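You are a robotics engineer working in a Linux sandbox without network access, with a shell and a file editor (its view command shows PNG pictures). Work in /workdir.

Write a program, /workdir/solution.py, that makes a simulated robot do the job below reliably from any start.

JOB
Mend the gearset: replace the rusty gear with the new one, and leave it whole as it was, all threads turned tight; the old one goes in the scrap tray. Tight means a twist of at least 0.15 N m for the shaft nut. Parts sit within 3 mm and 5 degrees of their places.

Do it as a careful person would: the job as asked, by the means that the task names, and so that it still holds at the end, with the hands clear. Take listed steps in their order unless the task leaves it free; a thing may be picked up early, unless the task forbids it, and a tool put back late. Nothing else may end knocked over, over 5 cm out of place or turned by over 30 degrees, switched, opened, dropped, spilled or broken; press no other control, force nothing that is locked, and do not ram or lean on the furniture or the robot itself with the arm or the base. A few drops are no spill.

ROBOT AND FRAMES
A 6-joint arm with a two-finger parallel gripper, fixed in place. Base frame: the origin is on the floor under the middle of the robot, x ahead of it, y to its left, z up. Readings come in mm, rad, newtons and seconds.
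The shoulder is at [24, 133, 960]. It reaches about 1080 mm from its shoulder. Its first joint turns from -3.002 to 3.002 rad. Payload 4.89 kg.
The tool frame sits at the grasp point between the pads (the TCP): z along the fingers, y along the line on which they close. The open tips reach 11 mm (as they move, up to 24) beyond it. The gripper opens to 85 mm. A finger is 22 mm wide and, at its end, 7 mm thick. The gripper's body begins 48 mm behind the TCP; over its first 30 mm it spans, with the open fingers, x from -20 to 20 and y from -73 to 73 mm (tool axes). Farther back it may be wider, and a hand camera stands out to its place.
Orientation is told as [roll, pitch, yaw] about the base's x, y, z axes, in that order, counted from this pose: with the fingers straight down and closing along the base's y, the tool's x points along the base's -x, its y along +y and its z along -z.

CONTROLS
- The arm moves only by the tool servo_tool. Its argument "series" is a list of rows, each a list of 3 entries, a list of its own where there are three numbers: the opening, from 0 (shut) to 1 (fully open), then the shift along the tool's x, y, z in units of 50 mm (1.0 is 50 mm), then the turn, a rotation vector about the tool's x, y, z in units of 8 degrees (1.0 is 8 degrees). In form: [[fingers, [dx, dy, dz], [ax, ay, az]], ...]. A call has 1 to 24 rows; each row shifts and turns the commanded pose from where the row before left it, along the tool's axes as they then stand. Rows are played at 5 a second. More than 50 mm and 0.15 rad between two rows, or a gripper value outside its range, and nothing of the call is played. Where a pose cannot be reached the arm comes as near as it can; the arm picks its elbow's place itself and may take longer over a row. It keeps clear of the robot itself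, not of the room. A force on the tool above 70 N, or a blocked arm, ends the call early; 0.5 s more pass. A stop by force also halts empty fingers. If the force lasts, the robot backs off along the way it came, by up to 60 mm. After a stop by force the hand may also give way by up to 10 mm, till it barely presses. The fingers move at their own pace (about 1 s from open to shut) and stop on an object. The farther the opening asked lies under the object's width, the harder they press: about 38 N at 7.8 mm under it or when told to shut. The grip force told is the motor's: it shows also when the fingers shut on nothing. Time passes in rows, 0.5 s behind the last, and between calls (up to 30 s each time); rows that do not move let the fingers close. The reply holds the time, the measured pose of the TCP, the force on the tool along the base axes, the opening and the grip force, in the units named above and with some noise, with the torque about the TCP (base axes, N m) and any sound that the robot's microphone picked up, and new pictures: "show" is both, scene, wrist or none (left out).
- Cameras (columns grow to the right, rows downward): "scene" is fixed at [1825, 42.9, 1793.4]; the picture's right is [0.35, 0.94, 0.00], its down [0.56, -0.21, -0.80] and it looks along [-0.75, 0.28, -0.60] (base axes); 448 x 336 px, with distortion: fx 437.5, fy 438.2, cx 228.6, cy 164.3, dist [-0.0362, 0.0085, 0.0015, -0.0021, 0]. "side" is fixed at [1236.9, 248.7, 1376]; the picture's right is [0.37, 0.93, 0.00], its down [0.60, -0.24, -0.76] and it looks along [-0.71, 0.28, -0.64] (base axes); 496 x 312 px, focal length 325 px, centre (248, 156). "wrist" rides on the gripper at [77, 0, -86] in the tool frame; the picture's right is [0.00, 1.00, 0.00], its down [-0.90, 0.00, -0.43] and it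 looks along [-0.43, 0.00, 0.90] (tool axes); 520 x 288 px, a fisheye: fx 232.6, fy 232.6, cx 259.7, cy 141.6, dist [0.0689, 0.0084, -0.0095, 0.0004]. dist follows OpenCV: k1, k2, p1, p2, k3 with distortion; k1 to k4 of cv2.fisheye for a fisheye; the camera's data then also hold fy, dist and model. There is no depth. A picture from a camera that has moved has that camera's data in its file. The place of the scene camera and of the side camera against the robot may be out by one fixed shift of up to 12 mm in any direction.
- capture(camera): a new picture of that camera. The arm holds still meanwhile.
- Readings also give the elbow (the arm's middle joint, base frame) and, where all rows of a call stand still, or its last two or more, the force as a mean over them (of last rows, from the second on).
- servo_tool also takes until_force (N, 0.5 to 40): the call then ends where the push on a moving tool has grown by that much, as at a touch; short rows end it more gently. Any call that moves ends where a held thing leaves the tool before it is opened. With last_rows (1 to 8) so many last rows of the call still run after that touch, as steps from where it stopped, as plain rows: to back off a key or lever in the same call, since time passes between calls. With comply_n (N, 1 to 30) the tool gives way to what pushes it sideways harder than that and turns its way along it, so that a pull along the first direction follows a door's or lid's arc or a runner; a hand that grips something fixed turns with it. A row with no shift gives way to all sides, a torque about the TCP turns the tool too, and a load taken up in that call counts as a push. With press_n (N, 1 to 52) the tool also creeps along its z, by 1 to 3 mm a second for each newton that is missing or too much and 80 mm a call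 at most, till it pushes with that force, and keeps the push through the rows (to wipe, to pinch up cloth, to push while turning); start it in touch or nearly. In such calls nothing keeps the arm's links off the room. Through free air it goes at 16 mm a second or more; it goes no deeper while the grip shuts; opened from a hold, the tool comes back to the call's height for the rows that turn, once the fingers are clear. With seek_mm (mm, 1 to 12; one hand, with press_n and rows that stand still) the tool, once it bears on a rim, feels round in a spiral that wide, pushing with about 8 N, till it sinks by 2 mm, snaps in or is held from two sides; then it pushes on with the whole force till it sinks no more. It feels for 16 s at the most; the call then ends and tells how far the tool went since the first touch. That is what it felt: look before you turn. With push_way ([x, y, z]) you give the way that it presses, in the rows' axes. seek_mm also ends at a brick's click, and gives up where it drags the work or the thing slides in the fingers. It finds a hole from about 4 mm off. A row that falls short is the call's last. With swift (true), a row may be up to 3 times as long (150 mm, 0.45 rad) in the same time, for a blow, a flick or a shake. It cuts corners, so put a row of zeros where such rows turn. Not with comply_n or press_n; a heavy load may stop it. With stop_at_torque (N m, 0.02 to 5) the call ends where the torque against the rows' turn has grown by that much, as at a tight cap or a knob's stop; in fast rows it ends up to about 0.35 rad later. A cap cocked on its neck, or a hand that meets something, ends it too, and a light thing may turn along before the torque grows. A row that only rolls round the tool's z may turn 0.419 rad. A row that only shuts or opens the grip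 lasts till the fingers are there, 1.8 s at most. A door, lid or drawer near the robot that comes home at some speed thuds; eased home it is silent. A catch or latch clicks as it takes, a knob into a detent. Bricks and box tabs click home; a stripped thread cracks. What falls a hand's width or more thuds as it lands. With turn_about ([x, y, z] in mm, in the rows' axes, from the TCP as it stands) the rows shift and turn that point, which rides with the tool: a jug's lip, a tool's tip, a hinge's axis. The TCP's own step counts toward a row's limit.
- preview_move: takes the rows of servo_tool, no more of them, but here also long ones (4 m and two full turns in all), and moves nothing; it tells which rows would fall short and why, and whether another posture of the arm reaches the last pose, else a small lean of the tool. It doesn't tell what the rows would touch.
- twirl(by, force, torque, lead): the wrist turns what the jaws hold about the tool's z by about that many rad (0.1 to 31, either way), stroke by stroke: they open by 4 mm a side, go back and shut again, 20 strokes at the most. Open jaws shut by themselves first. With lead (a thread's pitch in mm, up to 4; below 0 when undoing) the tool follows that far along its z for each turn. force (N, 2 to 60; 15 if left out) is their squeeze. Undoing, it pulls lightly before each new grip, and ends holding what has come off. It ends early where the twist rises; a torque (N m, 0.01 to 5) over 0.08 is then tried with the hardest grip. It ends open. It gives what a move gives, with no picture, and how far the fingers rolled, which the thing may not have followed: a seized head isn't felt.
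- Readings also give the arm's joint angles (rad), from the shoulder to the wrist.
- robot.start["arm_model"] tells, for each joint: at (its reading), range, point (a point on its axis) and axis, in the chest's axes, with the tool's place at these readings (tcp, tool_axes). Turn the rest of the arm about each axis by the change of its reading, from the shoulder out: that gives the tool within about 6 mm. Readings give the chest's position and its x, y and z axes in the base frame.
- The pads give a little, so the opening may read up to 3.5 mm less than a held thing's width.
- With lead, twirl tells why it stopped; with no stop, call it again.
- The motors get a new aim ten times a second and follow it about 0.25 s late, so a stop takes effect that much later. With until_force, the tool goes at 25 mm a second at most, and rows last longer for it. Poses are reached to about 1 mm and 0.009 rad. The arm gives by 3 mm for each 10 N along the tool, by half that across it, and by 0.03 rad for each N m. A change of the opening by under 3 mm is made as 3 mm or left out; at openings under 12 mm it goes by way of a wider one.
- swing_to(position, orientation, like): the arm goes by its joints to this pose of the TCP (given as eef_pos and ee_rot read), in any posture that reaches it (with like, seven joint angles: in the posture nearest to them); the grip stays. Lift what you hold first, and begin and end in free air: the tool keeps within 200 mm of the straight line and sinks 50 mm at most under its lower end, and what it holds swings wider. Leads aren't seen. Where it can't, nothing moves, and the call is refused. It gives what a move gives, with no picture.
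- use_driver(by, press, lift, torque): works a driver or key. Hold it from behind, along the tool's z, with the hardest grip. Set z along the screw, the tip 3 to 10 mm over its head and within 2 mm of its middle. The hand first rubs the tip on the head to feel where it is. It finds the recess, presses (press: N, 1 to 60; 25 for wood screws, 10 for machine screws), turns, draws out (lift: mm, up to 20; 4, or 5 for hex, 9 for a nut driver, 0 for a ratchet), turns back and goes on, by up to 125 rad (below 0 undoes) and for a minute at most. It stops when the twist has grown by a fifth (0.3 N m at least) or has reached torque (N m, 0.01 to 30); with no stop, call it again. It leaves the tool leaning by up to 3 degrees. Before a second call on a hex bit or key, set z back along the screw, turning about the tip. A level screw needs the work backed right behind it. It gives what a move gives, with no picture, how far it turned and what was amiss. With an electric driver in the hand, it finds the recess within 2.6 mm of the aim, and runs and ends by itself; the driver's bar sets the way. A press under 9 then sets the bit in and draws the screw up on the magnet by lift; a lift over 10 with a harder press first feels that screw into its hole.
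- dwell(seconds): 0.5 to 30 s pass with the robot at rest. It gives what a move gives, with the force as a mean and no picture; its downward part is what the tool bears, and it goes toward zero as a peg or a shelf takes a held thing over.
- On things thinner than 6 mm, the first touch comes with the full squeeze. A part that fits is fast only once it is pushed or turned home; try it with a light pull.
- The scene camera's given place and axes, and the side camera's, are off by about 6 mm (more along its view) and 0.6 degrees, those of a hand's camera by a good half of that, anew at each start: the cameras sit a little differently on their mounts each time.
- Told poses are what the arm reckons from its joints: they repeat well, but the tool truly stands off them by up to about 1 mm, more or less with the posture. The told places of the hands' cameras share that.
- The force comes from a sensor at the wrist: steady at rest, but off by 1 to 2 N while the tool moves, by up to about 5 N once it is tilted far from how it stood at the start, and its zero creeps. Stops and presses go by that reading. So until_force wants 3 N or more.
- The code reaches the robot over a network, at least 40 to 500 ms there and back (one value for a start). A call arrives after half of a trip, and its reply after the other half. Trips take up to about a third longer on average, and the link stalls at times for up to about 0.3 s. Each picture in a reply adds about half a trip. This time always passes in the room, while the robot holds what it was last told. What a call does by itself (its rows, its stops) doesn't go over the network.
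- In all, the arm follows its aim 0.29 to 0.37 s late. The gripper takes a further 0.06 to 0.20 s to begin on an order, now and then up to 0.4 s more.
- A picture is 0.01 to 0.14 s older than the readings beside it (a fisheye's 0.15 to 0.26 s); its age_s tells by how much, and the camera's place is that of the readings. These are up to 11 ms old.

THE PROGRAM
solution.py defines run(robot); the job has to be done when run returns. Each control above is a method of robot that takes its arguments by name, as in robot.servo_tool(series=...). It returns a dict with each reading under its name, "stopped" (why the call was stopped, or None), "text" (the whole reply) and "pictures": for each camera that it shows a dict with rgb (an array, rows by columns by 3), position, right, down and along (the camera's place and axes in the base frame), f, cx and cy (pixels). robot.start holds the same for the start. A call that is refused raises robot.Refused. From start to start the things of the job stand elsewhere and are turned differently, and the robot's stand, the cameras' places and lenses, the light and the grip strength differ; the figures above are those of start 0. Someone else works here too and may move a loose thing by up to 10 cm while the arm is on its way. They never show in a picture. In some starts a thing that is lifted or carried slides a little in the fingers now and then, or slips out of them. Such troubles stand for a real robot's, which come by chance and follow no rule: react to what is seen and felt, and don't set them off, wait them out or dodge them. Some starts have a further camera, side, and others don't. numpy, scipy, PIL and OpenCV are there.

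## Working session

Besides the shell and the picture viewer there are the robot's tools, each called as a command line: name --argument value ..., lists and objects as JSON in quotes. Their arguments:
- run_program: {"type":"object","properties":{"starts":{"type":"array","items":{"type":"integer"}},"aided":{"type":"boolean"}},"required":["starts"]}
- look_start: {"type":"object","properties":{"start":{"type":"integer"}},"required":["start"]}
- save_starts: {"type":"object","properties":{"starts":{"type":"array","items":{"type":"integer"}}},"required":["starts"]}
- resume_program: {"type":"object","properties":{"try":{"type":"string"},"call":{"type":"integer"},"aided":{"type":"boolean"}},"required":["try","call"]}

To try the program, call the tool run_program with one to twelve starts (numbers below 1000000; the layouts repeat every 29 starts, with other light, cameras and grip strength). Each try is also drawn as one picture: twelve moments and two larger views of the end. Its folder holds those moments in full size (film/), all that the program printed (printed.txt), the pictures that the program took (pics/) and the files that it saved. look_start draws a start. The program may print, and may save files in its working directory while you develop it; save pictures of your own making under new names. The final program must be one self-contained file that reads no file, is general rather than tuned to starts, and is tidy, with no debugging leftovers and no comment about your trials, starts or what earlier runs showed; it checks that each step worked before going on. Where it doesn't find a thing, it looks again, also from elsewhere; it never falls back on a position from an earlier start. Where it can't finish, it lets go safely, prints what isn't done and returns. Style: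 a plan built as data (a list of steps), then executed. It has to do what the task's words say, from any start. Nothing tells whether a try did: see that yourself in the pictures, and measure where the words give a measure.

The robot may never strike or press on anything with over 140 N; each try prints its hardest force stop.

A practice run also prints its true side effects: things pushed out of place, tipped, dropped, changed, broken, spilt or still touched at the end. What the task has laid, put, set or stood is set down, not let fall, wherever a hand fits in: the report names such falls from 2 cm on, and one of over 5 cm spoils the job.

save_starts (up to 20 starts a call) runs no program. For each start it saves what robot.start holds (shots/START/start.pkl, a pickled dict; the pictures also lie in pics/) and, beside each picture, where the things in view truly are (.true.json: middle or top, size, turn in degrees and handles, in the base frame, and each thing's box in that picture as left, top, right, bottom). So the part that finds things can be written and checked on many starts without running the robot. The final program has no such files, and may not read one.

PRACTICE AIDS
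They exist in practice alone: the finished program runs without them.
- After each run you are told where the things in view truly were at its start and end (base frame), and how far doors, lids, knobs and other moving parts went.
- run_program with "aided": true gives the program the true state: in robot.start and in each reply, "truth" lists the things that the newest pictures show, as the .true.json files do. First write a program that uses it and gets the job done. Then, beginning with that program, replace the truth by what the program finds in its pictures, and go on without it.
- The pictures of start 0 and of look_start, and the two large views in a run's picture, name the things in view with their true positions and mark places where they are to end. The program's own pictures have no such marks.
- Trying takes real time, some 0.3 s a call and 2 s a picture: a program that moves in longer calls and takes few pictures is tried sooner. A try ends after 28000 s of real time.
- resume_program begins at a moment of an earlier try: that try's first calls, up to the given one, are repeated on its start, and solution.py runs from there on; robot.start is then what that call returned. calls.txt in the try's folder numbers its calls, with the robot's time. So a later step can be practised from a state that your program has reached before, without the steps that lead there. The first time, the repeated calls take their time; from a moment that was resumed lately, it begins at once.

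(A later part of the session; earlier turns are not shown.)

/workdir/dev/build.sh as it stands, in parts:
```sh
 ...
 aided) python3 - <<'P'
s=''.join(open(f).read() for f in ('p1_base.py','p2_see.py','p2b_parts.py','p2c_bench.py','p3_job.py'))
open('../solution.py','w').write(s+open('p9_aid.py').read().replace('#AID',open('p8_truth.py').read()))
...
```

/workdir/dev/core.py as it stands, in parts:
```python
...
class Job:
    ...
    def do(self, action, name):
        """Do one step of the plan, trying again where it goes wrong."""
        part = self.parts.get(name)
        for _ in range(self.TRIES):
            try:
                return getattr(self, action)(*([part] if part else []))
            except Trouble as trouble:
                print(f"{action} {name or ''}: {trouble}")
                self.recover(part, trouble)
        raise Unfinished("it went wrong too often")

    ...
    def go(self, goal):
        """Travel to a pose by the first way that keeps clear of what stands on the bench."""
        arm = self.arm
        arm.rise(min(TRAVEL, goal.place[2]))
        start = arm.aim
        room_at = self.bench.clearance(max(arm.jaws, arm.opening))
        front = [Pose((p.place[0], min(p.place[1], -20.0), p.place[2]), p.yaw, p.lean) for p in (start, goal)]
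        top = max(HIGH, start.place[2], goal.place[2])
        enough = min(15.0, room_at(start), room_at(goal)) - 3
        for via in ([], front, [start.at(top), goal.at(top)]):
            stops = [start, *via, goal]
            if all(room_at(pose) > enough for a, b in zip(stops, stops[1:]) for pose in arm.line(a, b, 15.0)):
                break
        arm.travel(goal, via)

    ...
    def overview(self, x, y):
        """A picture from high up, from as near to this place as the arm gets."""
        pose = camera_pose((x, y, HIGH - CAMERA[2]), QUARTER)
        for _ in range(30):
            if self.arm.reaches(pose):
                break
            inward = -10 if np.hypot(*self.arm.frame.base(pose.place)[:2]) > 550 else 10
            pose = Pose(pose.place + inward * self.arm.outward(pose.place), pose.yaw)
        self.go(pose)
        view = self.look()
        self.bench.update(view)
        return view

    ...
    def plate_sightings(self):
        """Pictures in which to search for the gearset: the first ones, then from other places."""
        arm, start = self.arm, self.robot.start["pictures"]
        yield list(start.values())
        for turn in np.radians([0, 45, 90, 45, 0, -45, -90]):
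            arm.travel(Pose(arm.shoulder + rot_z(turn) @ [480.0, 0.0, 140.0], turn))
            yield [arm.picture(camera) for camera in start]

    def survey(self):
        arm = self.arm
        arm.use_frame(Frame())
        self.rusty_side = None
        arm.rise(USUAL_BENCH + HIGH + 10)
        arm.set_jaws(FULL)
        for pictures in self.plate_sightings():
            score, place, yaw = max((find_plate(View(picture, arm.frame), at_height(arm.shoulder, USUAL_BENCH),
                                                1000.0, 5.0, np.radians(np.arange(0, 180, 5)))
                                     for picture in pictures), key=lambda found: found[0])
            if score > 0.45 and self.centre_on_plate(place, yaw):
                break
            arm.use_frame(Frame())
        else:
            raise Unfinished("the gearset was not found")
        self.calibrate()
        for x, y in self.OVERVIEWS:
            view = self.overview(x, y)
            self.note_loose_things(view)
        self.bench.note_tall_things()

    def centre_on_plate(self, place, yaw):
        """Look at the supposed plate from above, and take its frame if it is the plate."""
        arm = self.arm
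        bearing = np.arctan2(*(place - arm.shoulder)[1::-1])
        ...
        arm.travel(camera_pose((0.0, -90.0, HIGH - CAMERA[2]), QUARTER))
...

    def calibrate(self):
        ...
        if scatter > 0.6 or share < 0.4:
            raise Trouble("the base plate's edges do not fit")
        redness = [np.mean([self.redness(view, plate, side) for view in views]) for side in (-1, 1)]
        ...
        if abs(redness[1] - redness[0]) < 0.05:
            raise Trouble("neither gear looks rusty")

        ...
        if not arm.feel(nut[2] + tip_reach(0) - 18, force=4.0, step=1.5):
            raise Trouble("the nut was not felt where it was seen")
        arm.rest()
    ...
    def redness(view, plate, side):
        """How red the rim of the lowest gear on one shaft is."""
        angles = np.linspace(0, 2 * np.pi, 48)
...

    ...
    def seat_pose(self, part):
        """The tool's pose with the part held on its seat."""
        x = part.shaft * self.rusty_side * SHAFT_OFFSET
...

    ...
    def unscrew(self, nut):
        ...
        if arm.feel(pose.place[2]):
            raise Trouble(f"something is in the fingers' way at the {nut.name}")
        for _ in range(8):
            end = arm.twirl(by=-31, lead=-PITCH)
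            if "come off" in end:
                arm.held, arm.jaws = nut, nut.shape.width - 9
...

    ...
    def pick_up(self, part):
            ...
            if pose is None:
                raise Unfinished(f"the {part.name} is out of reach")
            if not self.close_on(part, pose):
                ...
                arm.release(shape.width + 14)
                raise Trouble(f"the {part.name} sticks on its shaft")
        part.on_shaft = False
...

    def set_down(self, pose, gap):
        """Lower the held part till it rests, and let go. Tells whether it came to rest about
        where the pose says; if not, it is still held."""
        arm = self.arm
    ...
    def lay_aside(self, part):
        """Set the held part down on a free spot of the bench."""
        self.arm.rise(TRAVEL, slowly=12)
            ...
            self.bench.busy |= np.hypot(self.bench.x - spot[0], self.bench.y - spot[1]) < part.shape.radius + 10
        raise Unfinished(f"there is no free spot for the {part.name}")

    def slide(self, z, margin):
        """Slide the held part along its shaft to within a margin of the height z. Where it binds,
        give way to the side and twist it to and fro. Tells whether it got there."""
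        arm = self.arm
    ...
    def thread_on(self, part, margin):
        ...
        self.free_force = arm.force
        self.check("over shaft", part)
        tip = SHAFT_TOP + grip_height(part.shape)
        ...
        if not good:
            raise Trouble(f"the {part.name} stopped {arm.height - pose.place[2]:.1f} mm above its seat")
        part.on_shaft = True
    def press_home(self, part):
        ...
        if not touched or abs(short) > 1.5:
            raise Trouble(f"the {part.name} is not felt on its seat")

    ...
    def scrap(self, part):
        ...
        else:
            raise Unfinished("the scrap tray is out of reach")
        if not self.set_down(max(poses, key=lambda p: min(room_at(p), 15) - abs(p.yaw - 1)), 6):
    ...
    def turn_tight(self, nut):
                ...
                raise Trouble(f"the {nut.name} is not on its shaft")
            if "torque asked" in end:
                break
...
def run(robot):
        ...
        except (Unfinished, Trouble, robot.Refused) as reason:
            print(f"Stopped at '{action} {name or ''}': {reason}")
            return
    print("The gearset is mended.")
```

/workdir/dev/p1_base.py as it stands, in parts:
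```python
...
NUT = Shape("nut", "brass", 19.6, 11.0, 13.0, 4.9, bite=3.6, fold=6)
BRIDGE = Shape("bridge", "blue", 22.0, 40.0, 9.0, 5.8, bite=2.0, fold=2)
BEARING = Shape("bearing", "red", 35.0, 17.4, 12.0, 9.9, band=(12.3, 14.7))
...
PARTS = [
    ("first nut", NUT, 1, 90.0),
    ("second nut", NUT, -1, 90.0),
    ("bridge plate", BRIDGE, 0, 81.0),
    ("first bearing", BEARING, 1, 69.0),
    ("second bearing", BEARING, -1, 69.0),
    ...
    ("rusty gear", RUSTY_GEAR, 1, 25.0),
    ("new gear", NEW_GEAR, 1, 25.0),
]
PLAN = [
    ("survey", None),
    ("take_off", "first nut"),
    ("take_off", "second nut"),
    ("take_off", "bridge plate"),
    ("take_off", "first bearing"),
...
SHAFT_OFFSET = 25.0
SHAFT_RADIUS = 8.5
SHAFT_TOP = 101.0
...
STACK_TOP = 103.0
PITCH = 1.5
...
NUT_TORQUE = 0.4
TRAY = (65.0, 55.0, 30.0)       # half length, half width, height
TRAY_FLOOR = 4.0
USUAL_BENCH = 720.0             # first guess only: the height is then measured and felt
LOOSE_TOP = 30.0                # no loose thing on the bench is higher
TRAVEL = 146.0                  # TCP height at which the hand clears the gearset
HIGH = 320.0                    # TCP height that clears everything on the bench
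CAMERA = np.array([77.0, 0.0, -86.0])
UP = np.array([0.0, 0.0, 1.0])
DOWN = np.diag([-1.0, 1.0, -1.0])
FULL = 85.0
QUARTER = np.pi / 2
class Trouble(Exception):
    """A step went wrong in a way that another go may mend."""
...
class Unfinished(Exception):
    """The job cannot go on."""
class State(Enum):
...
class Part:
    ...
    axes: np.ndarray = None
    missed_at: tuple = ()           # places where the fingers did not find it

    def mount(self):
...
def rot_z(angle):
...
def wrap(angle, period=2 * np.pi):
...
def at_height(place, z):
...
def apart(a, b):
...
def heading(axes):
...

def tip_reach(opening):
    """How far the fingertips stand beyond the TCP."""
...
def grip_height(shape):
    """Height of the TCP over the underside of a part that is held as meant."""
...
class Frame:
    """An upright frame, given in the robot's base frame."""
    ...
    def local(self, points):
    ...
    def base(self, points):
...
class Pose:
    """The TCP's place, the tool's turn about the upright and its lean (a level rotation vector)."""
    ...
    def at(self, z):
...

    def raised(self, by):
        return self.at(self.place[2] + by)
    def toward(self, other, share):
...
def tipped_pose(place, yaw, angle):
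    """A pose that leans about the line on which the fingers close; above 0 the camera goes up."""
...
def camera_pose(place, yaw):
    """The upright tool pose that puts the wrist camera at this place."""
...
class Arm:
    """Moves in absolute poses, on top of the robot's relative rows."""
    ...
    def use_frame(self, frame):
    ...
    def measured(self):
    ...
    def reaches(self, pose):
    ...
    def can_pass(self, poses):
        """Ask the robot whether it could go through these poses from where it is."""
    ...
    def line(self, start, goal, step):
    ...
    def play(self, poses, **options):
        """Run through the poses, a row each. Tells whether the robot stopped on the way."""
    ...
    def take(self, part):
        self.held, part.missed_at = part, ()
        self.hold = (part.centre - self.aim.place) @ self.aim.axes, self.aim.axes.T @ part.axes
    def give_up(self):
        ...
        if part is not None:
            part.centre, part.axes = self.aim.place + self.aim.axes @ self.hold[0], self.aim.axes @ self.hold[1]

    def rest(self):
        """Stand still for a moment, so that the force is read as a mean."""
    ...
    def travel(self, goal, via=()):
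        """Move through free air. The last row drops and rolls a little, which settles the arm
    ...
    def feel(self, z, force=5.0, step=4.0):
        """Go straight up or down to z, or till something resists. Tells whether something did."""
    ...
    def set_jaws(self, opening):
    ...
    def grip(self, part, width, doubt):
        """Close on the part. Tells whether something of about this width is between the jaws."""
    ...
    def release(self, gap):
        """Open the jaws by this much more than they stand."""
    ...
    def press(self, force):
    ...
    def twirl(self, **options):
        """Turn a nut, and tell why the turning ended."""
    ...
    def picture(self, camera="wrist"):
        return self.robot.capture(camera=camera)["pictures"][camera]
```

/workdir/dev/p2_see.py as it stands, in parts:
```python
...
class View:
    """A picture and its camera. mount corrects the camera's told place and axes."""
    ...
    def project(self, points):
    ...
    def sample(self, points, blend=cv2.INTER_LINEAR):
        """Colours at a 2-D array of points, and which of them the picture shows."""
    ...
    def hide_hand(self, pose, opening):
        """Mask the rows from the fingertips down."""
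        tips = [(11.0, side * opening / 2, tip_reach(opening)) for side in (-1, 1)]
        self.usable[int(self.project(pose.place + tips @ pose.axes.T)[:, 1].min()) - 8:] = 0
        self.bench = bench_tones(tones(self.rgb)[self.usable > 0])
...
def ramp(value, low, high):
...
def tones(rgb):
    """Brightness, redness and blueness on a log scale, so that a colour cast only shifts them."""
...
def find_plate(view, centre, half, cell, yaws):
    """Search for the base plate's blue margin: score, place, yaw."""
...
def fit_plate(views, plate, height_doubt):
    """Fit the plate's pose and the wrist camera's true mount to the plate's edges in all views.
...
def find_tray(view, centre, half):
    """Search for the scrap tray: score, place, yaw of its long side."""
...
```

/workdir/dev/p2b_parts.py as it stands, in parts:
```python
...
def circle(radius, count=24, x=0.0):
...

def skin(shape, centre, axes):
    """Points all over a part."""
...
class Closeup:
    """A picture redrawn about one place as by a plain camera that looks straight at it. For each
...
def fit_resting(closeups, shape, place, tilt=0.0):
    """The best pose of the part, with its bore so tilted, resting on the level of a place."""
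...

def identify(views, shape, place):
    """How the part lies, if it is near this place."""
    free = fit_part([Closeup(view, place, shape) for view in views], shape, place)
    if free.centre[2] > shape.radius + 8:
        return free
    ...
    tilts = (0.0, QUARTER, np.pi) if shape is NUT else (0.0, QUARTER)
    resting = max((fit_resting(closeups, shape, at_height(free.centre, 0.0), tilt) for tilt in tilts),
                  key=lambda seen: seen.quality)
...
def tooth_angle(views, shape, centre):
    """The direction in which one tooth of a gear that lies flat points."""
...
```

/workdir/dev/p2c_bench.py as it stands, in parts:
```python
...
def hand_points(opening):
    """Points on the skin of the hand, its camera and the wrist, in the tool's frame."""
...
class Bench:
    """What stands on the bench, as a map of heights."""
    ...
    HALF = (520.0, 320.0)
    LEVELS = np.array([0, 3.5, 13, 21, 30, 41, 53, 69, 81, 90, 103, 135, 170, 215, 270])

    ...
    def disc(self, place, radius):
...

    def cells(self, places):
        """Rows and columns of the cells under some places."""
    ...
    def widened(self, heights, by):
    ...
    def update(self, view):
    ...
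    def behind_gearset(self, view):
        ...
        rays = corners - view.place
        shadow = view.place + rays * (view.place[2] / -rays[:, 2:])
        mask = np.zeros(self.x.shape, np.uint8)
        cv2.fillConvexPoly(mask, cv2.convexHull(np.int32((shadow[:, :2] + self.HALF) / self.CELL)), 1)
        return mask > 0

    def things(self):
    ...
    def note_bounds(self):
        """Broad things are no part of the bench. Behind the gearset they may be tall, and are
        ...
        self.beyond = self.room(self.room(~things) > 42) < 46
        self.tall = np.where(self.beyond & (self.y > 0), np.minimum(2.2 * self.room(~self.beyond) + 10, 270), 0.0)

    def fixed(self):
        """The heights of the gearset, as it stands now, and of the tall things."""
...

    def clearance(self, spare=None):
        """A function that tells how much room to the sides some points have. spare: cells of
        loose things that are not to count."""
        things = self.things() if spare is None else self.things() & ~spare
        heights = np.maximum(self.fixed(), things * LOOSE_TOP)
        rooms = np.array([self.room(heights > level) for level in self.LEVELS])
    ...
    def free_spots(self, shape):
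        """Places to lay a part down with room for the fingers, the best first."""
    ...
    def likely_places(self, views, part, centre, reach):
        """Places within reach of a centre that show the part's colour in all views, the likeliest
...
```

```bash
cd /workdir/dev; python3 - <<'E'
def rep(a,b,cnt=1):
    global s
    assert s.count(a)==cnt,(a,s.count(a))
    s=s.replace(a,b)
s=open('p2c_bench.py').read()
rep('215, 270])','215, 250, 285])'); rep('+ 10, 270), 0.0)','+ 10, 285), 0.0)')
rep('''    def clearance(self, spare=None):
        """A function that tells how much room to the sides some points have. spare: cells of
        loose things that are not to count."""
        things = self.things() if spare is None else self.things() & ~spare
        heights''','''    def footprint(self, part):
        return self.hull(skin(part.shape, part.centre, part.axes))

    def clearance(self, spare=None):
        """A function that tells how much room to the sides some points have. spare: the cells of
        a thing that is not to count."""
        things = self.things()
        if spare is not None:
            things &= self.room(spare) > 9
            for part in self.parts.values():
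                if part.state is State.FLAT and not (self.footprint(part) & spare).any():
                    things |= self.footprint(part)
        heights''')
rep('''        shadow = view.place + rays * (view.place[2] / -rays[:, 2:])
        mask = np.zeros(self.x.shape, np.uint8)
        cv2.fillConvexPoly(mask, cv2.convexHull(np.int32((shadow[:, :2] + self.HALF) / self.CELL)), 1)
        return mask > 0
''','''        return self.hull(view.place + rays * (view.place[2] / -rays[:, 2:]))
''')
rep('''    def cells(self, places):''','''    def hull(self, points):
        mask = np.zeros(self.x.shape, np.uint8)
        corners = np.rint((points[:, :2] + self.HALF) / self.CELL).astype(np.int32)
        return cv2.fillConvexPoly(mask, cv2.convexHull(corners), 1) > 0

    def cells(self, places):''')
open('p2c_bench.py','w').write(s)

s=open('p1_base.py').read()
rep('''    missed_at: tuple = ()           # places where the fingers did not find it''','''    misses: tuple = ()              # poses in which the fingers did not get hold of it''')
rep("self.held, part.missed_at = part, ()","self.held, part.misses = part, ()")
rep('''    def raised(self, by):''','''    def carries(self, points):
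        """Where points of the tool's frame are."""
        return self.place + points @ self.axes.T

    def raised(self, by):''')
rep("part.centre, part.axes = self.aim.place + self.aim.axes @ self.hold[0], self.aim.axes","part.centre, part.axes = self.aim.carries(self.hold[0]), self.aim.axes")
rep('''def tip_reach(opening):''','''def angle_between(a, b):
    return float(np.arccos(np.clip(a @ b / np.linalg.norm(a) / np.linalg.norm(b), -1.0, 1.0)))


def tip_reach(opening):''')
open('p1_base.py','w').write(s)

s=open('p2_see.py').read()
rep("self.project(pose.place + tips @ pose.axes.T)","self.project(pose.carries(tips))")
open('p2_see.py','w').write(s)

s=open('p2b_parts.py').read()
rep('''def identify(views, shape, place):
    """How the part lies, if it is near this place."""''','''def identify(views, shape, place, level):
    """How the part lies, if it is near this place. level: the height of the ground there."""''')
rep("if free.centre[2] > shape.radius + 8:","if free.centre[2] > level + shape.radius + 8:")
rep("at_height(free.centre, 0.0), tilt)","at_height(free.centre, level), tilt)")
rep('''def skin(shape''','''def tilt_of(shape, bore):
    """How far a part with its bore in this direction is from lying the right way up."""
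    tilt = angle_between(bore, UP)
    return tilt if shape is NUT else min(tilt, np.pi - tilt)


def skin(shape''')
open('p2b_parts.py','w').write(s)
E
cat > p3_job.py <<'E'

# ---------------------------------------------------------------------------------------------
# Looking around
# ---------------------------------------------------------------------------------------------

class Scout:
    """Moves the empty hand about, and finds things with its camera."""

    OVERVIEWS = [(0, -170), (0, -30), (-250, -170), (-250, -10), (250, -170), (250, -30)]
    CLOSE_VIEWS = [((0, -45), QUARTER), ((80, -45), QUARTER), ((-80, -45), QUARTER),
                   ((-80, 0), 0.0), ((-80, -60), 0.0), ((0, 45), -QUARTER)]
    SURE, DOUBTFUL = 0.25, 0.15     # qualities of a sighting

    def __init__(self, robot):
        self.robot = robot
        self.arm = Arm(robot)
        self.parts = {name: Part(name, *rest) for name, *rest in PARTS}
        self.bench = Bench(self.parts)
        self.mount = np.zeros(6)
        self.surveyed = False
        self.tray = None

    def go(self, goal):
        """Travel to a pose by the first way that keeps clear of what stands on the bench."""
        arm = self.arm
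        arm.rise(TRAVEL)
        start, end = arm.aim, goal.at(max(goal.place[2], TRAVEL))
        room_of, hand = self.bench.clearance(), hand_points(max(arm.jaws, arm.opening))
        front = [Pose((p.place[0], min(p.place[1], -20.0), p.place[2]), p.yaw, p.lean) for p in (start, end)]
        top = max(HIGH, start.place[2], end.place[2])
        enough = min(15.0, room_of(start.carries(hand)), room_of(end.carries(hand))) - 3
        for via in ([], front, [start.at(top), end.at(top)]):
            stops = [start, *via, end]
            if all(room_of(pose.carries(hand)) > enough
                   for a, b in zip(stops, stops[1:]) for pose in arm.line(a, b, 15.0)):
                break
        arm.travel(goal, via + [end, end] if goal.place[2] < TRAVEL else via)

    def look(self):
        view = View(self.arm.picture(), self.arm.frame, self.mount)
        view.hide_hand(self.arm.measured(), self.arm.opening)
        return view

    def look_at(self, place, radius, others=()):
        """A picture of what lies within a radius of a place: from above or, where there are other
        views of it already, from a new side."""
        arm = self.arm
        arm.jaws = FULL
        room_of, hand, heights = self.bench.clearance(), hand_points(FULL), self.bench.fixed()
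        spread = place + np.vstack([circle(0.7 * min(radius, 30), 4), 0 * UP])
        choices = []
        for yaw, ahead, aside, rise in product(np.radians(np.arange(-180, 181, 30)), (0.12, 0.3, 0.45),
                                               (0.0, 0.4, -0.4, 0.85, -0.85), (0, 45, 100, 180, 260)):
            way = rot_z(yaw) @ [-ahead, aside, 1.0]
            rays = spread + np.arange(18.0, 200.0, 6.0)[:, None, None] * way
            hidden = (heights[self.bench.cells(rays)] > rays[..., 2]).any(0).mean()
            if others:
                cost = -min(1.0, *(angle_between(way, view.place - place) for view in others))
            else:
                cost = angle_between(way, UP)
            eye = place + (max(142.0, 110 + 2.2 * radius) + rise) * way
            choices.append((cost + hidden + rise / 400 + abs(yaw - arm.aim.yaw) / 40, eye, yaw))
        for _, eye, yaw in sorted(choices, key=lambda choice: choice[0]):
            pose = camera_pose(eye, yaw)
            above = pose.at(max(TRAVEL, pose.place[2]))
            if (arm.reaches(pose) and all(room_of(pose.toward(above, share).carries(hand)) > 14 for share in (0, 0.5, 1))
                    and arm.can_pass([above, pose])):
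                self.go(pose)
                view = self.look()
                if not others:
                    self.bench.update(view)
                return view
        raise Trouble("there is no pose to look from")

    def look_around(self, place, radius):
        """Pictures of a place from three sides."""
        views = []
        for _ in range(3):
            views.append(self.look_at(place, radius, views))
        return views

    def overview(self, x, y):
        """A picture from high up, from as near to this place as the arm gets."""
        arm = self.arm
        arm.jaws = FULL
        pose = camera_pose((x, y, HIGH - CAMERA[2]), QUARTER)
        for _ in range(20):
            if arm.reaches(pose) and arm.can_pass([pose]):
                break
            far = apart(arm.frame.base(pose.place), arm.shoulder)
            pose = Pose(pose.place + np.copysign(15.0, 550 - far) * arm.outward(pose.place), pose.yaw)
        self.go(pose)
        view = self.look()
        self.bench.update(view)
        return view

    def overviews(self):
        return [self.overview(x, y) for x, y in self.OVERVIEWS]

    # The survey --------------------------------------------------------------------------------

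    def plate_sightings(self):
        """Pictures in which to search for the gearset: the first ones, then from other places."""
        arm, start = self.arm, self.robot.start["pictures"]
        yield list(start.values())
        for turn in np.radians([0, 45, 90, 45, 0, -45, -90]):
            arm.travel(Pose(arm.shoulder + rot_z(turn) @ [480.0, 0.0, 140.0], turn))
            yield [arm.picture(camera) for camera in start]

    def survey(self):
        """Find the gearset, the bench's bounds, the scrap tray and the new gear."""
        arm = self.arm
        self.surveyed = False
        arm.use_frame(Frame())
        arm.rise(USUAL_BENCH + HIGH + 10)
        arm.set_jaws(FULL)
        for pictures in self.plate_sightings():
            score, place, yaw = max((find_plate(View(picture, arm.frame), at_height(arm.shoulder, USUAL_BENCH),
                                                1000.0, 5.0, np.radians(np.arange(0, 180, 5)))
                                     for picture in pictures), key=lambda found: found[0])
            if score > 0.45 and self.centre_on_plate(place, yaw):
                break
            arm.use_frame(Frame())
        else:
            raise Unfinished("the gearset was not found")
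        rusty_side = self.calibrate()
        for name, _, shaft, _ in PARTS:
            self.parts[name].shaft = shaft * rusty_side
            self.parts[name].mount()
        gear = self.parts["new gear"]
        gear.state, gear.centre = State.UNSURE, None
        self.surveyed = True
        views = self.overviews()
        self.bench.note_bounds()
        self.spot_tray(views)
        gear.centre = next(self.bench.likely_places(views, gear, (0, 0), 600), None)

    def centre_on_plate(self, place, yaw):
        """Look at the supposed plate from above, and take its frame if it is the plate."""
        arm = self.arm
        bearing = np.arctan2(*(place - arm.shoulder)[1::-1])
        arm.use_frame(Frame(place, bearing - QUARTER + wrap(yaw - bearing + QUARTER, np.pi)))
        arm.travel(camera_pose((0.0, -90.0, HIGH - CAMERA[2]), QUARTER))
        view = self.look()
        score, place, yaw = max((find_plate(view, (0.0, 0.0, z), 200.0, 2.5, np.radians(np.arange(-12, 13, 2)))
                                 for z in (-45, -30, -15, 0, 15, 30, 45)), key=lambda found: found[0])
        if score > 0.55:
            arm.use_frame(Frame(arm.frame.base(place), arm.frame.yaw + yaw))
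        return score > 0.55

    def calibrate(self):
        """Measure the gearset's frame and the camera's mount. Tells on which side the rust is."""
        arm = self.arm
        self.mount = np.zeros(6)
        views = [self.look()]
        for place, yaw in self.CLOSE_VIEWS:
            pose = camera_pose(at_height(place, TRAVEL + 20 - CAMERA[2]), yaw)
            if arm.reaches(pose) and arm.can_pass([pose]):
                arm.travel(pose)
                views.append(self.look())
        plate, _, scatter, share = fit_plate(views, np.zeros(4), 30.0)
        if scatter > 0.6 or share < 0.4:
            raise Trouble("the base plate's edges do not fit")
        redness = [np.mean([self.redness(view, plate, side) for view in views]) for side in (-1, 1)]
        side = 1 if redness[1] > redness[0] else -1
        if abs(redness[1] - redness[0]) < 0.05:
            raise Trouble("neither gear looks rusty")

        nut = plate[:3] + rot_z(plate[3]) @ [side * SHAFT_OFFSET, 0.0, STACK_TOP]
        arm.jaws = 0.0
        arm.travel(Pose(nut + [0.0, 0.0, tip_reach(0) + 18], plate[3]))
        if not arm.feel(nut[2] + tip_reach(0) - 18, force=4.0, step=1.5):
            raise Trouble("the nut was not felt where it was seen")
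        arm.rest()
        plate[2] = arm.height - tip_reach(0) - STACK_TOP
        arm.rise(plate[2] + TRAVEL, slowly=6)
        arm.travel(arm.aim)
        plate, self.mount, scatter, share = fit_plate(views, plate, 0.01)
        arm.use_frame(Frame(arm.frame.base(plate[:3]), arm.frame.yaw + plate[3]))
        self.note("calib", frame=(arm.frame.origin, arm.frame.yaw), mount=self.mount, scatter=scatter, share=share, redness=redness)
        return side

    @staticmethod
    def redness(view, plate, side):
        """How red the rim of the lowest gear on one shaft is."""
        rim = np.array([circle(25.0, 48, side * SHAFT_OFFSET) + z * UP for z in (36, 41)])
        rgb, _ = view.sample(plate[:3] + rim @ rot_z(plate[3]).T)
        return float(np.mean(ramp(tones(rgb)[..., 1] - view.bench[1], 0.1, 0.3)))

    # The tray ----------------------------------------------------------------------------------

    def spot_tray(self, views):
        score, place, yaw = max((find_tray(view, view.place, (330, 330)) for view in views), key=lambda found: found[0])
        self.note("tray", score=score, place=place, yaw=yaw)
        if score > 0.55:
            self.tray = Frame(at_height(place, 0.0), yaw)
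        return score > 0.55

    def locate_tray(self):
        for _ in range(4):
            last = self.tray
            if last is not None and self.spot_tray([self.look_at(last.origin, 85.0)]):
                if apart(last.origin, self.tray.origin) < 20:
                    return
            else:
                self.spot_tray(self.overviews())
        raise Unfinished("the scrap tray was not found")

    def in_tray(self, place):
        return self.tray is not None and (abs(self.tray.local(place))[:2] < np.array(TRAY[:2]) - 12).all()

    def ground(self, place):
        return TRAY_FLOOR if self.in_tray(place) else 0.0

    # Loose parts -------------------------------------------------------------------------------

    def places_to_try(self, part):
        """Where the part may be: first near where it was, then anywhere on the bench."""
        if part.centre is not None:
            last = at_height(part.centre, part.shape.height / 2)
            if part.state is State.UNSURE:
                yield last
            views = self.look_around(last, 80.0)
            self.note("search", name=part.name, centre=last)
            yield from islice(self.bench.likely_places(views, part, last, 150), 3)
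            yield last
        views = self.overviews()
        self.note("fullsearch", name=part.name)
        yield from islice(self.bench.likely_places(views, part, (0, 0), 600), 5)

    def inspect(self, part, place):
        """Look closely at a place: how the part lies if it is there, and the views."""
        shape = part.shape
        views = self.look_around(place, shape.radius)
        place = next(self.bench.likely_places(views, part, place, shape.radius + 12), place)
        seen = identify(views, shape, place, self.ground(place))
        self.note("inspect", name=part.name, place=place, seen=tuple(seen))
        return seen, views

    def search(self, part):
        """The best sighting of the part and its views, or None."""
        found, tried = [], []
        for place in self.places_to_try(part):
            if all(np.linalg.norm(place - other) > 12 for other in tried):
                tried.append(place)
                seen, views = self.inspect(part, place)
                twin = any(other is not part and other.shape is part.shape
                           and np.linalg.norm(other.centre - seen.centre) < 8 for other in self.parts.values())
                misses = sum(apart(pose.place, seen.centre) < 10 for pose in part.misses)
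                found.append((0.0 if twin else seen.quality * 0.85 ** misses, seen, views))
                if found[-1][0] > self.SURE:
                    break
        found = [entry for entry in found if entry[0] > self.DOUBTFUL]
        return max(found, key=lambda entry: entry[0])[1:] if found else None

    def glance(self, part):
        """A sighting of a part that was left lying flat and its view, or None if it has moved."""
        shape, place = part.shape, at_height(part.centre, self.ground(part.centre))
        view = self.look_at(place + shape.height / 2 * UP, shape.radius)
        seen = fit_resting([Closeup(view, place + shape.height / 2 * UP, shape)], shape, place)
        self.note("glance", name=part.name, place=place, seen=tuple(seen))
        return (seen, [view]) if seen.quality > self.SURE and apart(seen.centre, place) < 5 else None

    def locate(self, part):
        """Find out where a loose part is and how it lies."""
        shape = part.shape
        found = (part.state is State.FLAT and self.glance(part)) or self.search(part)
        if not found:
            if part.state is State.DROPPED:
                part.mount()
            raise Trouble(f"the {part.name} is nowhere to be seen")
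        seen, views = found
        before = heading(part.axes)
        part.centre, part.axes = seen.centre, seen.axes
        lies_flat = (tilt_of(shape, seen.axes[:, 2]) < 0.01
                     and abs(seen.centre[2] - shape.height / 2 - self.ground(seen.centre)) < 0.1)
        if lies_flat and part.state is not State.DROPPED:
            turn = tooth_angle(views, shape, seen.centre) if shape.kind == "gear" else heading(seen.axes)
            turn = before + wrap(turn - before, 2 * np.pi / shape.fold) if shape.fold else before
            part.state, part.axes = State.FLAT, rot_z(turn)
        else:
            part.state = State.DROPPED
        self.note("located", name=part.name, centre=part.centre, axes=part.axes, state=part.state.name, quality=seen.quality)


# ---------------------------------------------------------------------------------------------
# The steps
# ---------------------------------------------------------------------------------------------

def righting(shape, bore):
    """For a part held with its bore in this direction of the tool's frame: how far to tip the hand
    so that the part falls flat when let go, and by how much the hand falls short of that."""
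    tips = np.radians([0, 10, -15, 20, 30, 40, 50, 60])
    shorts = [max(tilt_of(shape, tipped_pose(UP, 0.0, tip).axes @ bore) - 0.7, 0.0) for tip in tips]
    return tips[np.argmin(shorts)], min(shorts)


class Job(Scout):
    TRIES = 8

    def __init__(self, robot):
        super().__init__(robot)
        self.free_force = np.zeros(3)

    def do(self, action, name):
        """Do one step of the plan, trying again where it goes wrong."""
        part = self.parts.get(name)
        for _ in range(self.TRIES):
            try:
                return getattr(self, action)(*([part] if part else []))
            except Trouble as trouble:
                self.recover(part, trouble)
        raise Unfinished("it went wrong too often")

    def recover(self, part, trouble):
        """Get the hand empty and clear again."""
        print(f"Trouble: {trouble}.")
        if isinstance(trouble, Slipped) and apart(part.centre, self.seat_pose(part).place) < 4:
            part.mount()
        try:
            if self.arm.held is not None:
                self.lay_aside(self.arm.held)
            elif self.surveyed:
                self.arm.set_jaws(self.arm.opening + 12)
                self.arm.rise(TRAVEL, slowly=10)
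        except Slipped as more:
            self.recover(part, more)
        except Trouble as more:
            print(f"Trouble: {more}.")

    # Taking hold -------------------------------------------------------------------------------

    def seat_pose(self, part):
        """The tool's pose with the part held on its seat."""
        return Pose((part.shaft * SHAFT_OFFSET, 0.0, part.seat + grip_height(part.shape)))

    def grasps(self, part):
        """Ways to grip a loose part as it lies: cost, pose and the width between the jaws."""
        shape = part.shape
        lowest = skin(shape, part.centre, part.axes)[:, 2].min()
        if part.state is State.FLAT:
            step = 2 * np.pi / (shape.fold or 24)
            ways = [(heading(part.axes) + step * count, 0.0) for count in range(-shape.fold or -24, shape.fold or 24)]
        else:
            ways = product(np.radians(np.arange(-180, 181, 6)), np.radians([0, -15, 25]))
        for yaw, tip in ways:
            axes = tipped_pose(UP, yaw, tip).axes
            x, y, z = abs(axes[:, 1] @ part.axes)
            sides = [(y, shape.width, 0.0), (x, 2 * shape.radius, 6.0)] if shape is BRIDGE else [(np.hypot(x, y), shape.width, 0.0)]
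            square, width, cost = max(sides + [(z, shape.height, 6.0)])
            tips = max(part.centre[2] - 5.5, lowest + shape.bite + 9 * abs(np.sin(tip)))
            pose = tipped_pose(part.centre + ((part.centre[2] - tips) / np.cos(tip) - tip_reach(width)) * axes[:, 2], yaw, tip)
            cost += 20 * np.arccos(min(square, 1.0)) + 8 * righting(shape, part.axes[:, 2] @ axes)[1] + 5 * abs(tip)
            cost += 6 * sum(apart(miss.place, pose.place) < 10 and abs(wrap(miss.yaw - yaw, np.pi)) < 0.4 for miss in part.misses)
            yield cost + 0.5 * abs(yaw), pose, width

    def best_grasp(self, part):
        arm = self.arm
        room_of = self.bench.clearance(self.bench.footprint(part))
        choices = []
        for cost, pose, width in self.grasps(part):
            if arm.reaches(pose) and arm.reaches(pose.at(TRAVEL)):
                hand = hand_points(min(width + 14, FULL))
                room = min(room_of(pose.raised(by).carries(hand)) for by in (2, 40, 100))
                choices.append((cost - min(room, 12.0) + 12 * (room < 2), pose, width))
        for _, pose, width in sorted(choices, key=lambda choice: choice[0])[:30]:
            if arm.can_pass([pose.at(TRAVEL), pose]):
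                return pose, width
        raise Unfinished(f"the {part.name} is out of reach")

    def close_on(self, part, pose, width):
        """Come down around a part and grip it. Tells whether it is in the hand."""
        arm, z = self.arm, pose.place[2]
        dropped = part.state is State.DROPPED
        arm.jaws = min(width + 14, FULL)
        self.go(pose.at(max(TRAVEL, z + 30)))
        if arm.feel(z + part.shape.height + 8, step=20.0) or arm.feel(z):
            if not dropped or arm.height > z + 5:
                return False
            arm.rise(arm.height + 1, slowly=1)
        arm.rest()
        self.free_force = arm.force
        return arm.grip(part, width, 10.0 if dropped else 3.5)

    def unscrew(self, nut):
        """Turn the gripped nut till it is off its thread."""
        arm = self.arm
        for _ in range(8):
            end = arm.twirl(by=-31, lead=-PITCH)
            if "come off" in end:
                nut.centre = arm.aim.place - (grip_height(NUT) - NUT.height / 2) * UP
                nut.axes = rot_z(arm.aim.yaw)
                arm.jaws = NUT.width - 9
                return arm.take(nut)
            if "nothing" in end:
                break
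        nut.mount()
        raise Trouble(f"the {nut.name} did not come off")

    def pick_up(self, part):
        """Get the part into the hand: off its seat, or from where it was just seen."""
        mounted = part.state is State.MOUNTED
        pose, width = (self.seat_pose(part), part.shape.width) if mounted else self.best_grasp(part)
        self.note("grasp", name=part.name, pose=vars(pose), width=width)
        if not self.close_on(part, pose, width):
            part.misses += (pose,)
            part.state = State.DROPPED if mounted else part.state
            raise Trouble(f"the fingers did not get hold of the {part.name}")
        if mounted and part.shape is NUT:
            self.unscrew(part)
        part.state = State.UNSURE if part.state is State.DROPPED else State.FLAT
        self.check("gripped", part)

    # Moving a held part ------------------------------------------------------------------------

    def load(self):
        """Points on the held part, in the tool's frame."""
        return skin(self.arm.held.shape, *self.arm.hold)

    def slide(self, z, margin):
        """Slide the held part along its shaft to within a margin of the height z. Where it binds,
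        give way to the side and twist it to and fro. Tells whether it got there."""
        arm = self.arm
        way = np.sign(z - arm.height)
        swings = [0.0] if arm.held.shape is BRIDGE else [0.0, 0.3, -0.3, 0.3, 0.0]
        idle = 0
        while arm.feel(z, force=8.0, step=2.5) and abs(z - arm.height) > margin:
            arm.rest()
            before = arm.height
            aside = np.clip(0.15 * (arm.force - self.free_force), -1.0, 1.0)
            place = at_height(arm.aim.place + aside, before + 4.0 * way)
            stops = [arm.aim] + [Pose(place, arm.aim.yaw + swing, arm.aim.lean) for swing in swings]
            arm.play([pose for a, b in zip(stops, stops[1:]) for pose in arm.line(a, b, 1.5)] + stops[-1:] * 3)
            self.note("bound", name=arm.held.name, before=before, after=arm.height, aside=aside, force=arm.force)
            idle += way * (arm.height - before) < 1.0
            arm.play([arm.aim.at(arm.height)] * 2)
            if idle > 3:
                return False
        return True

    def lift_out(self):
        """Where the held part may be on a shaft, slide it up till it is above the shafts."""
        arm = self.arm
        part, start, points = arm.held, arm.height, arm.aim.carries(self.load())
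        way = SHAFT_TOP + 3 - points[:, 2].min()
        near = min(apart(point, (x, 0)) for point in points for x in (-SHAFT_OFFSET, SHAFT_OFFSET)) < SHAFT_RADIUS + 8
        if near and way > 2 and not self.slide(start + way, 1.5):
            self.slide(start, 1.5)
            arm.release(14)
            part.mount()
            raise Trouble(f"the {part.name} sticks on its shaft")

    def carry(self, goal):
        """Take the held part to just above a pose, never higher than it has to be."""
        arm, bench = self.arm, self.bench
        self.lift_out()
        floor = bench.widened(np.maximum(bench.fixed() + 12, LOOSE_TOP + 8), 8)
        body = np.vstack([hand_points(arm.opening), self.load()])
        stops = [arm.aim.at(0.0)] + arm.line(arm.aim.at(0.0), goal.at(0.0), 12.0)
        needs = np.array([(floor[bench.cells(points)] - points[:, 2]).max()
                          for points in (stop.carries(body) for stop in stops)])
        count = np.arange(len(stops))
        path = [stop.at(z) for stop, z in zip(stops, (needs - 16.0 * abs(count - count[:, None])).max(1))]
        arm.rise(path[0].place[2], slowly=9)
        self.follow(path)

    def follow(self, path):
        self.arm.travel(path[-1], path[1:-1])

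    def resting_pose(self, spot, yaw, lean):
        """The pose in which the held part, or a fingertip, touches the ground at a spot."""
        turned = Pose(0 * UP, yaw, lean)
        lowest = turned.carries(np.vstack([hand_points(self.arm.opening), self.load()]))[:, 2].min()
        return Pose(spot - at_height(turned.carries(self.arm.hold[0]), lowest), yaw, lean)

    def set_down(self, pose, gap):
        """Lower the held part till it rests, and let go. Tells whether it came to rest about
        where the pose says; if not, it is still held."""
        arm, z = self.arm, pose.place[2]
        self.carry(pose)
        touched = arm.feel(z + 14, step=20.0) or arm.feel(z - 10, force=4.0, step=2.0)
        self.note("down", name=arm.held.name, touched=touched, short=arm.height - z, pose=vars(pose))
        if not touched or arm.height > z + 10:
            return False
        arm.release(gap)
        arm.rise(TRAVEL, slowly=6)
        return True

    def parking_pose(self, part):
        """Where and how to set the held part down, so that it comes to lie flat and clear."""
        arm = self.arm
        tip, _ = righting(part.shape, arm.hold[1][:, 2])
        room_of, hand = self.bench.clearance(), hand_points(min(arm.opening + 12, FULL))
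        for spot in islice(self.bench.free_spots(part.shape), 80):
            if tip > 0.4:
                outward = np.arctan2(*arm.outward(spot)[1::-1])
                yaws = [outward - QUARTER, outward + QUARTER]
            elif part.shape is BRIDGE:
                yaws = [wrap(-heading(DOWN @ arm.hold[1]), np.pi)]
            else:
                yaws = np.radians([0, 30, -30, 60, 90])
            for yaw in yaws:
                pose = self.resting_pose(spot, yaw, tipped_pose(spot, yaw, tip).lean)
                if (arm.reaches(pose) and all(room_of(pose.raised(by).carries(hand)) > 8 for by in (2, 40, 100))
                        and arm.can_pass([pose.at(TRAVEL), pose])):
                    return spot, pose
        raise Unfinished(f"there is no free spot for the {part.name}")

    def lay_aside(self, part):
        """Set the held part down on a free spot of the bench."""
        for _ in range(4):
            spot, pose = self.parking_pose(part)
            if self.set_down(pose, 12):
                return
            self.bench.busy |= self.bench.disc(spot, part.shape.radius + 10)
        raise Unfinished(f"the {part.name} finds no rest on the bench")

    def tray_pose(self):
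        """How to set the held gear down in the tray; the hand leans out where the tray is far."""
        arm, tray = self.arm, self.tray
        room_of = self.bench.clearance(self.bench.disc(tray.origin, 100))
        hand = hand_points(arm.opening + 6)
        outward = arm.outward(tray.origin)
        choices = []
        for lean, turn in product(np.radians(np.arange(0, 31, 5)), (-1, 0, 1, 2)):
            pose = self.resting_pose(at_height(tray.origin, TRAY_FLOOR), tray.yaw + QUARTER * turn,
                                     lean * np.cross(outward, UP)[:2])
            if arm.reaches(pose) and arm.reaches(pose.at(TRAVEL)):
                room = min(room_of(pose.raised(by).carries(hand)) for by in (2, 40, 100))
                choices.append((20 * lean + 4 * (turn % 2 == 0) + abs(pose.yaw - 1) - min(room, 15), pose))
        for _, pose in sorted(choices, key=lambda choice: choice[0]):
            if arm.can_pass([pose.at(TRAVEL), pose]):
                return pose
        raise Unfinished("the scrap tray is out of reach")

    # Fitting a part ----------------------------------------------------------------------------

    def thread_on(self, part, margin):
        """Fetch the part and lower it over its shaft, to within a margin of its seat."""
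        arm = self.arm
        self.lay_out(part)
        self.pick_up(part)
        pose = self.seat_pose(part)
        self.carry(pose)
        self.free_force = arm.force
        self.check("over shaft", part)
        tip = SHAFT_TOP + grip_height(part.shape)
        stopped = arm.feel(tip + 5, force=8.0, step=10.0)
        if part.shape is NUT:
            good = not stopped and arm.feel(pose.place[2], force=6.0, step=2.0) and arm.height < pose.place[2] + margin
        else:
            good = not (stopped or arm.feel(tip - 6, force=6.0, step=2.0)) and self.slide(pose.place[2] - 3, margin + 3)
        arm.rest()
        self.note("short", name=part.name, short=arm.height - pose.place[2])
        if not good:
            raise Trouble(f"the {part.name} stopped {arm.height - pose.place[2]:.1f} mm above its seat")

    def feel_top(self, part):
        """Touch the part on its shaft with the fingertips. Tells how far above its seat it is."""
        arm = self.arm
        opening = {NUT: 0.0, BRIDGE: 0.0, BEARING: 21.0}.get(part.shape, 25.0)
        top = part.seat + part.shape.height + tip_reach(opening)
        arm.rise(top + 12, slowly=6)
        arm.set_jaws(opening)
        if not arm.feel(top - 4, force=4.0, step=1.5):
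            raise Trouble(f"the {part.name} is not felt on its seat")
        arm.rest()
        self.note("top", name=part.name, short=arm.height - top)
        return arm.height - top

    def turn_tight(self, nut):
        """Turn the nut between the fingers till it is tight, and feel whether it is down."""
        arm = self.arm
        for _ in range(6):
            end = arm.twirl(by=31, lead=PITCH, torque=NUT_TORQUE)
            self.note("twirl", end=end, short=arm.height - self.seat_pose(nut).place[2])
            if "nothing" in end or "torque asked" in end:
                break
        nut.mount()
        nut.axes = rot_z(arm.aim.yaw)
        if "torque asked" not in end:
            raise Trouble(f"the {nut.name} did not get tight")
        arm.set_jaws(NUT.width + 12)
        if abs(self.feel_top(nut)) > 1.5:
            raise Trouble(f"the {nut.name} is tight but not down")
        arm.rise(TRAVEL, slowly=6)

    # The steps of the plan ---------------------------------------------------------------------

    def lay_out(self, part):
        """Get the part to lie flat on the bench, from wherever it is."""
        for _ in range(6):
            if part.state is State.MOUNTED:
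                self.overview(*self.OVERVIEWS[0])
            else:
                self.locate(part)
                if part.state is State.FLAT:
                    return
            self.pick_up(part)
            self.lay_aside(part)
        raise Trouble(f"the {part.name} does not come to lie flat")

    def scrap(self, part):
        for _ in range(4):
            self.locate_tray()
            if part.state is not State.MOUNTED:
                self.locate(part)
                if self.in_tray(part.centre) and part.centre[2] < TRAY[2] - 5:
                    return
                if part.state is not State.FLAT:
                    self.lay_out(part)
            self.pick_up(part)
            if not self.set_down(self.tray_pose(), 6):
                break
        raise Trouble(f"the {part.name} did not get into the tray")

    def put_on(self, part):
        arm = self.arm
        self.thread_on(part, 6.0 if part.shape is BEARING else 2.0)
        arm.release(10)
        part.mount()
        short = self.feel_top(part)
        for force in (48.0, 52.0):
            if short > 1.2 or (part.shape is BEARING and force < 50):
                arm.press(force)
                short = self.feel_top(part)
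        if abs(short) > 1.5:
            raise Trouble(f"the {part.name} stays {short:.1f} mm above its seat")
        arm.rise(TRAVEL, slowly=5)

    def screw_on(self, nut):
        self.thread_on(nut, 12.0)
        self.turn_tight(nut)

    def tighten(self, nut):
        """Try the nut's twist once more; one that will not tighten is fitted afresh."""
        arm, pose = self.arm, self.seat_pose(nut)
        if nut.state is not State.MOUNTED:
            return self.screw_on(nut)
        arm.jaws = NUT.width + 14
        self.go(Pose(at_height(pose.place, TRAVEL), wrap(heading(nut.axes), np.pi / 3)))
        if arm.feel(pose.place[2] + 0.5):
            raise Trouble(f"something is in the fingers' way at the {nut.name}")
        self.turn_tight(nut)

    def withdraw(self):
        self.overview(*self.OVERVIEWS[0])

    def note(self, *a, **k):
        pass

    def check(self, *a):
        pass


def run(robot):
    job = Job(robot)
    for number, (action, name) in enumerate(PLAN):
        try:
            job.note("step", action=action, name=name)
            job.do(action, name)
        except (Unfinished, robot.Refused) as reason:
            print(f"Stopped at '{action} {name or ''}': {reason}")
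            return
    print("The gearset is mended.")
E
sed -i 's/("take_off", /("lay_out", /; s/    ("survey", None),/    ("survey", None),\n    ("lay_out", "new gear"),/' p1_base.py; sed -n 45,72p p1_base.py
```

```text
    ("synchro ring", RING, 1, 41.0),
    ("rusty gear", RUSTY_GEAR, 1, 25.0),
    ("new gear", NEW_GEAR, 1, 25.0),
]

PLAN = [
    ("survey", None),
    ("lay_out", "new gear"),
    ("lay_out", "first nut"),
    ("lay_out", "second nut"),
    ("lay_out", "bridge plate"),
    ("lay_out", "first bearing"),
    ("lay_out", "second bearing"),
    ("lay_out", "small black gear"),
    ("lay_out", "large black gear"),
    ("lay_out", "synchro ring"),
    ("scrap", "rusty gear"),
    ("put_on", "new gear"),
    ("put_on", "synchro ring"),
    ("put_on", "large black gear"),
    ("put_on", "small black gear"),
    ("put_on", "second bearing"),
    ("put_on", "first bearing"),
    ("put_on", "bridge plate"),
    ("screw_on", "second nut"),
    ("screw_on", "first nut"),
    ("tighten", "second nut"),
    ("tighten", "first nut"),
```

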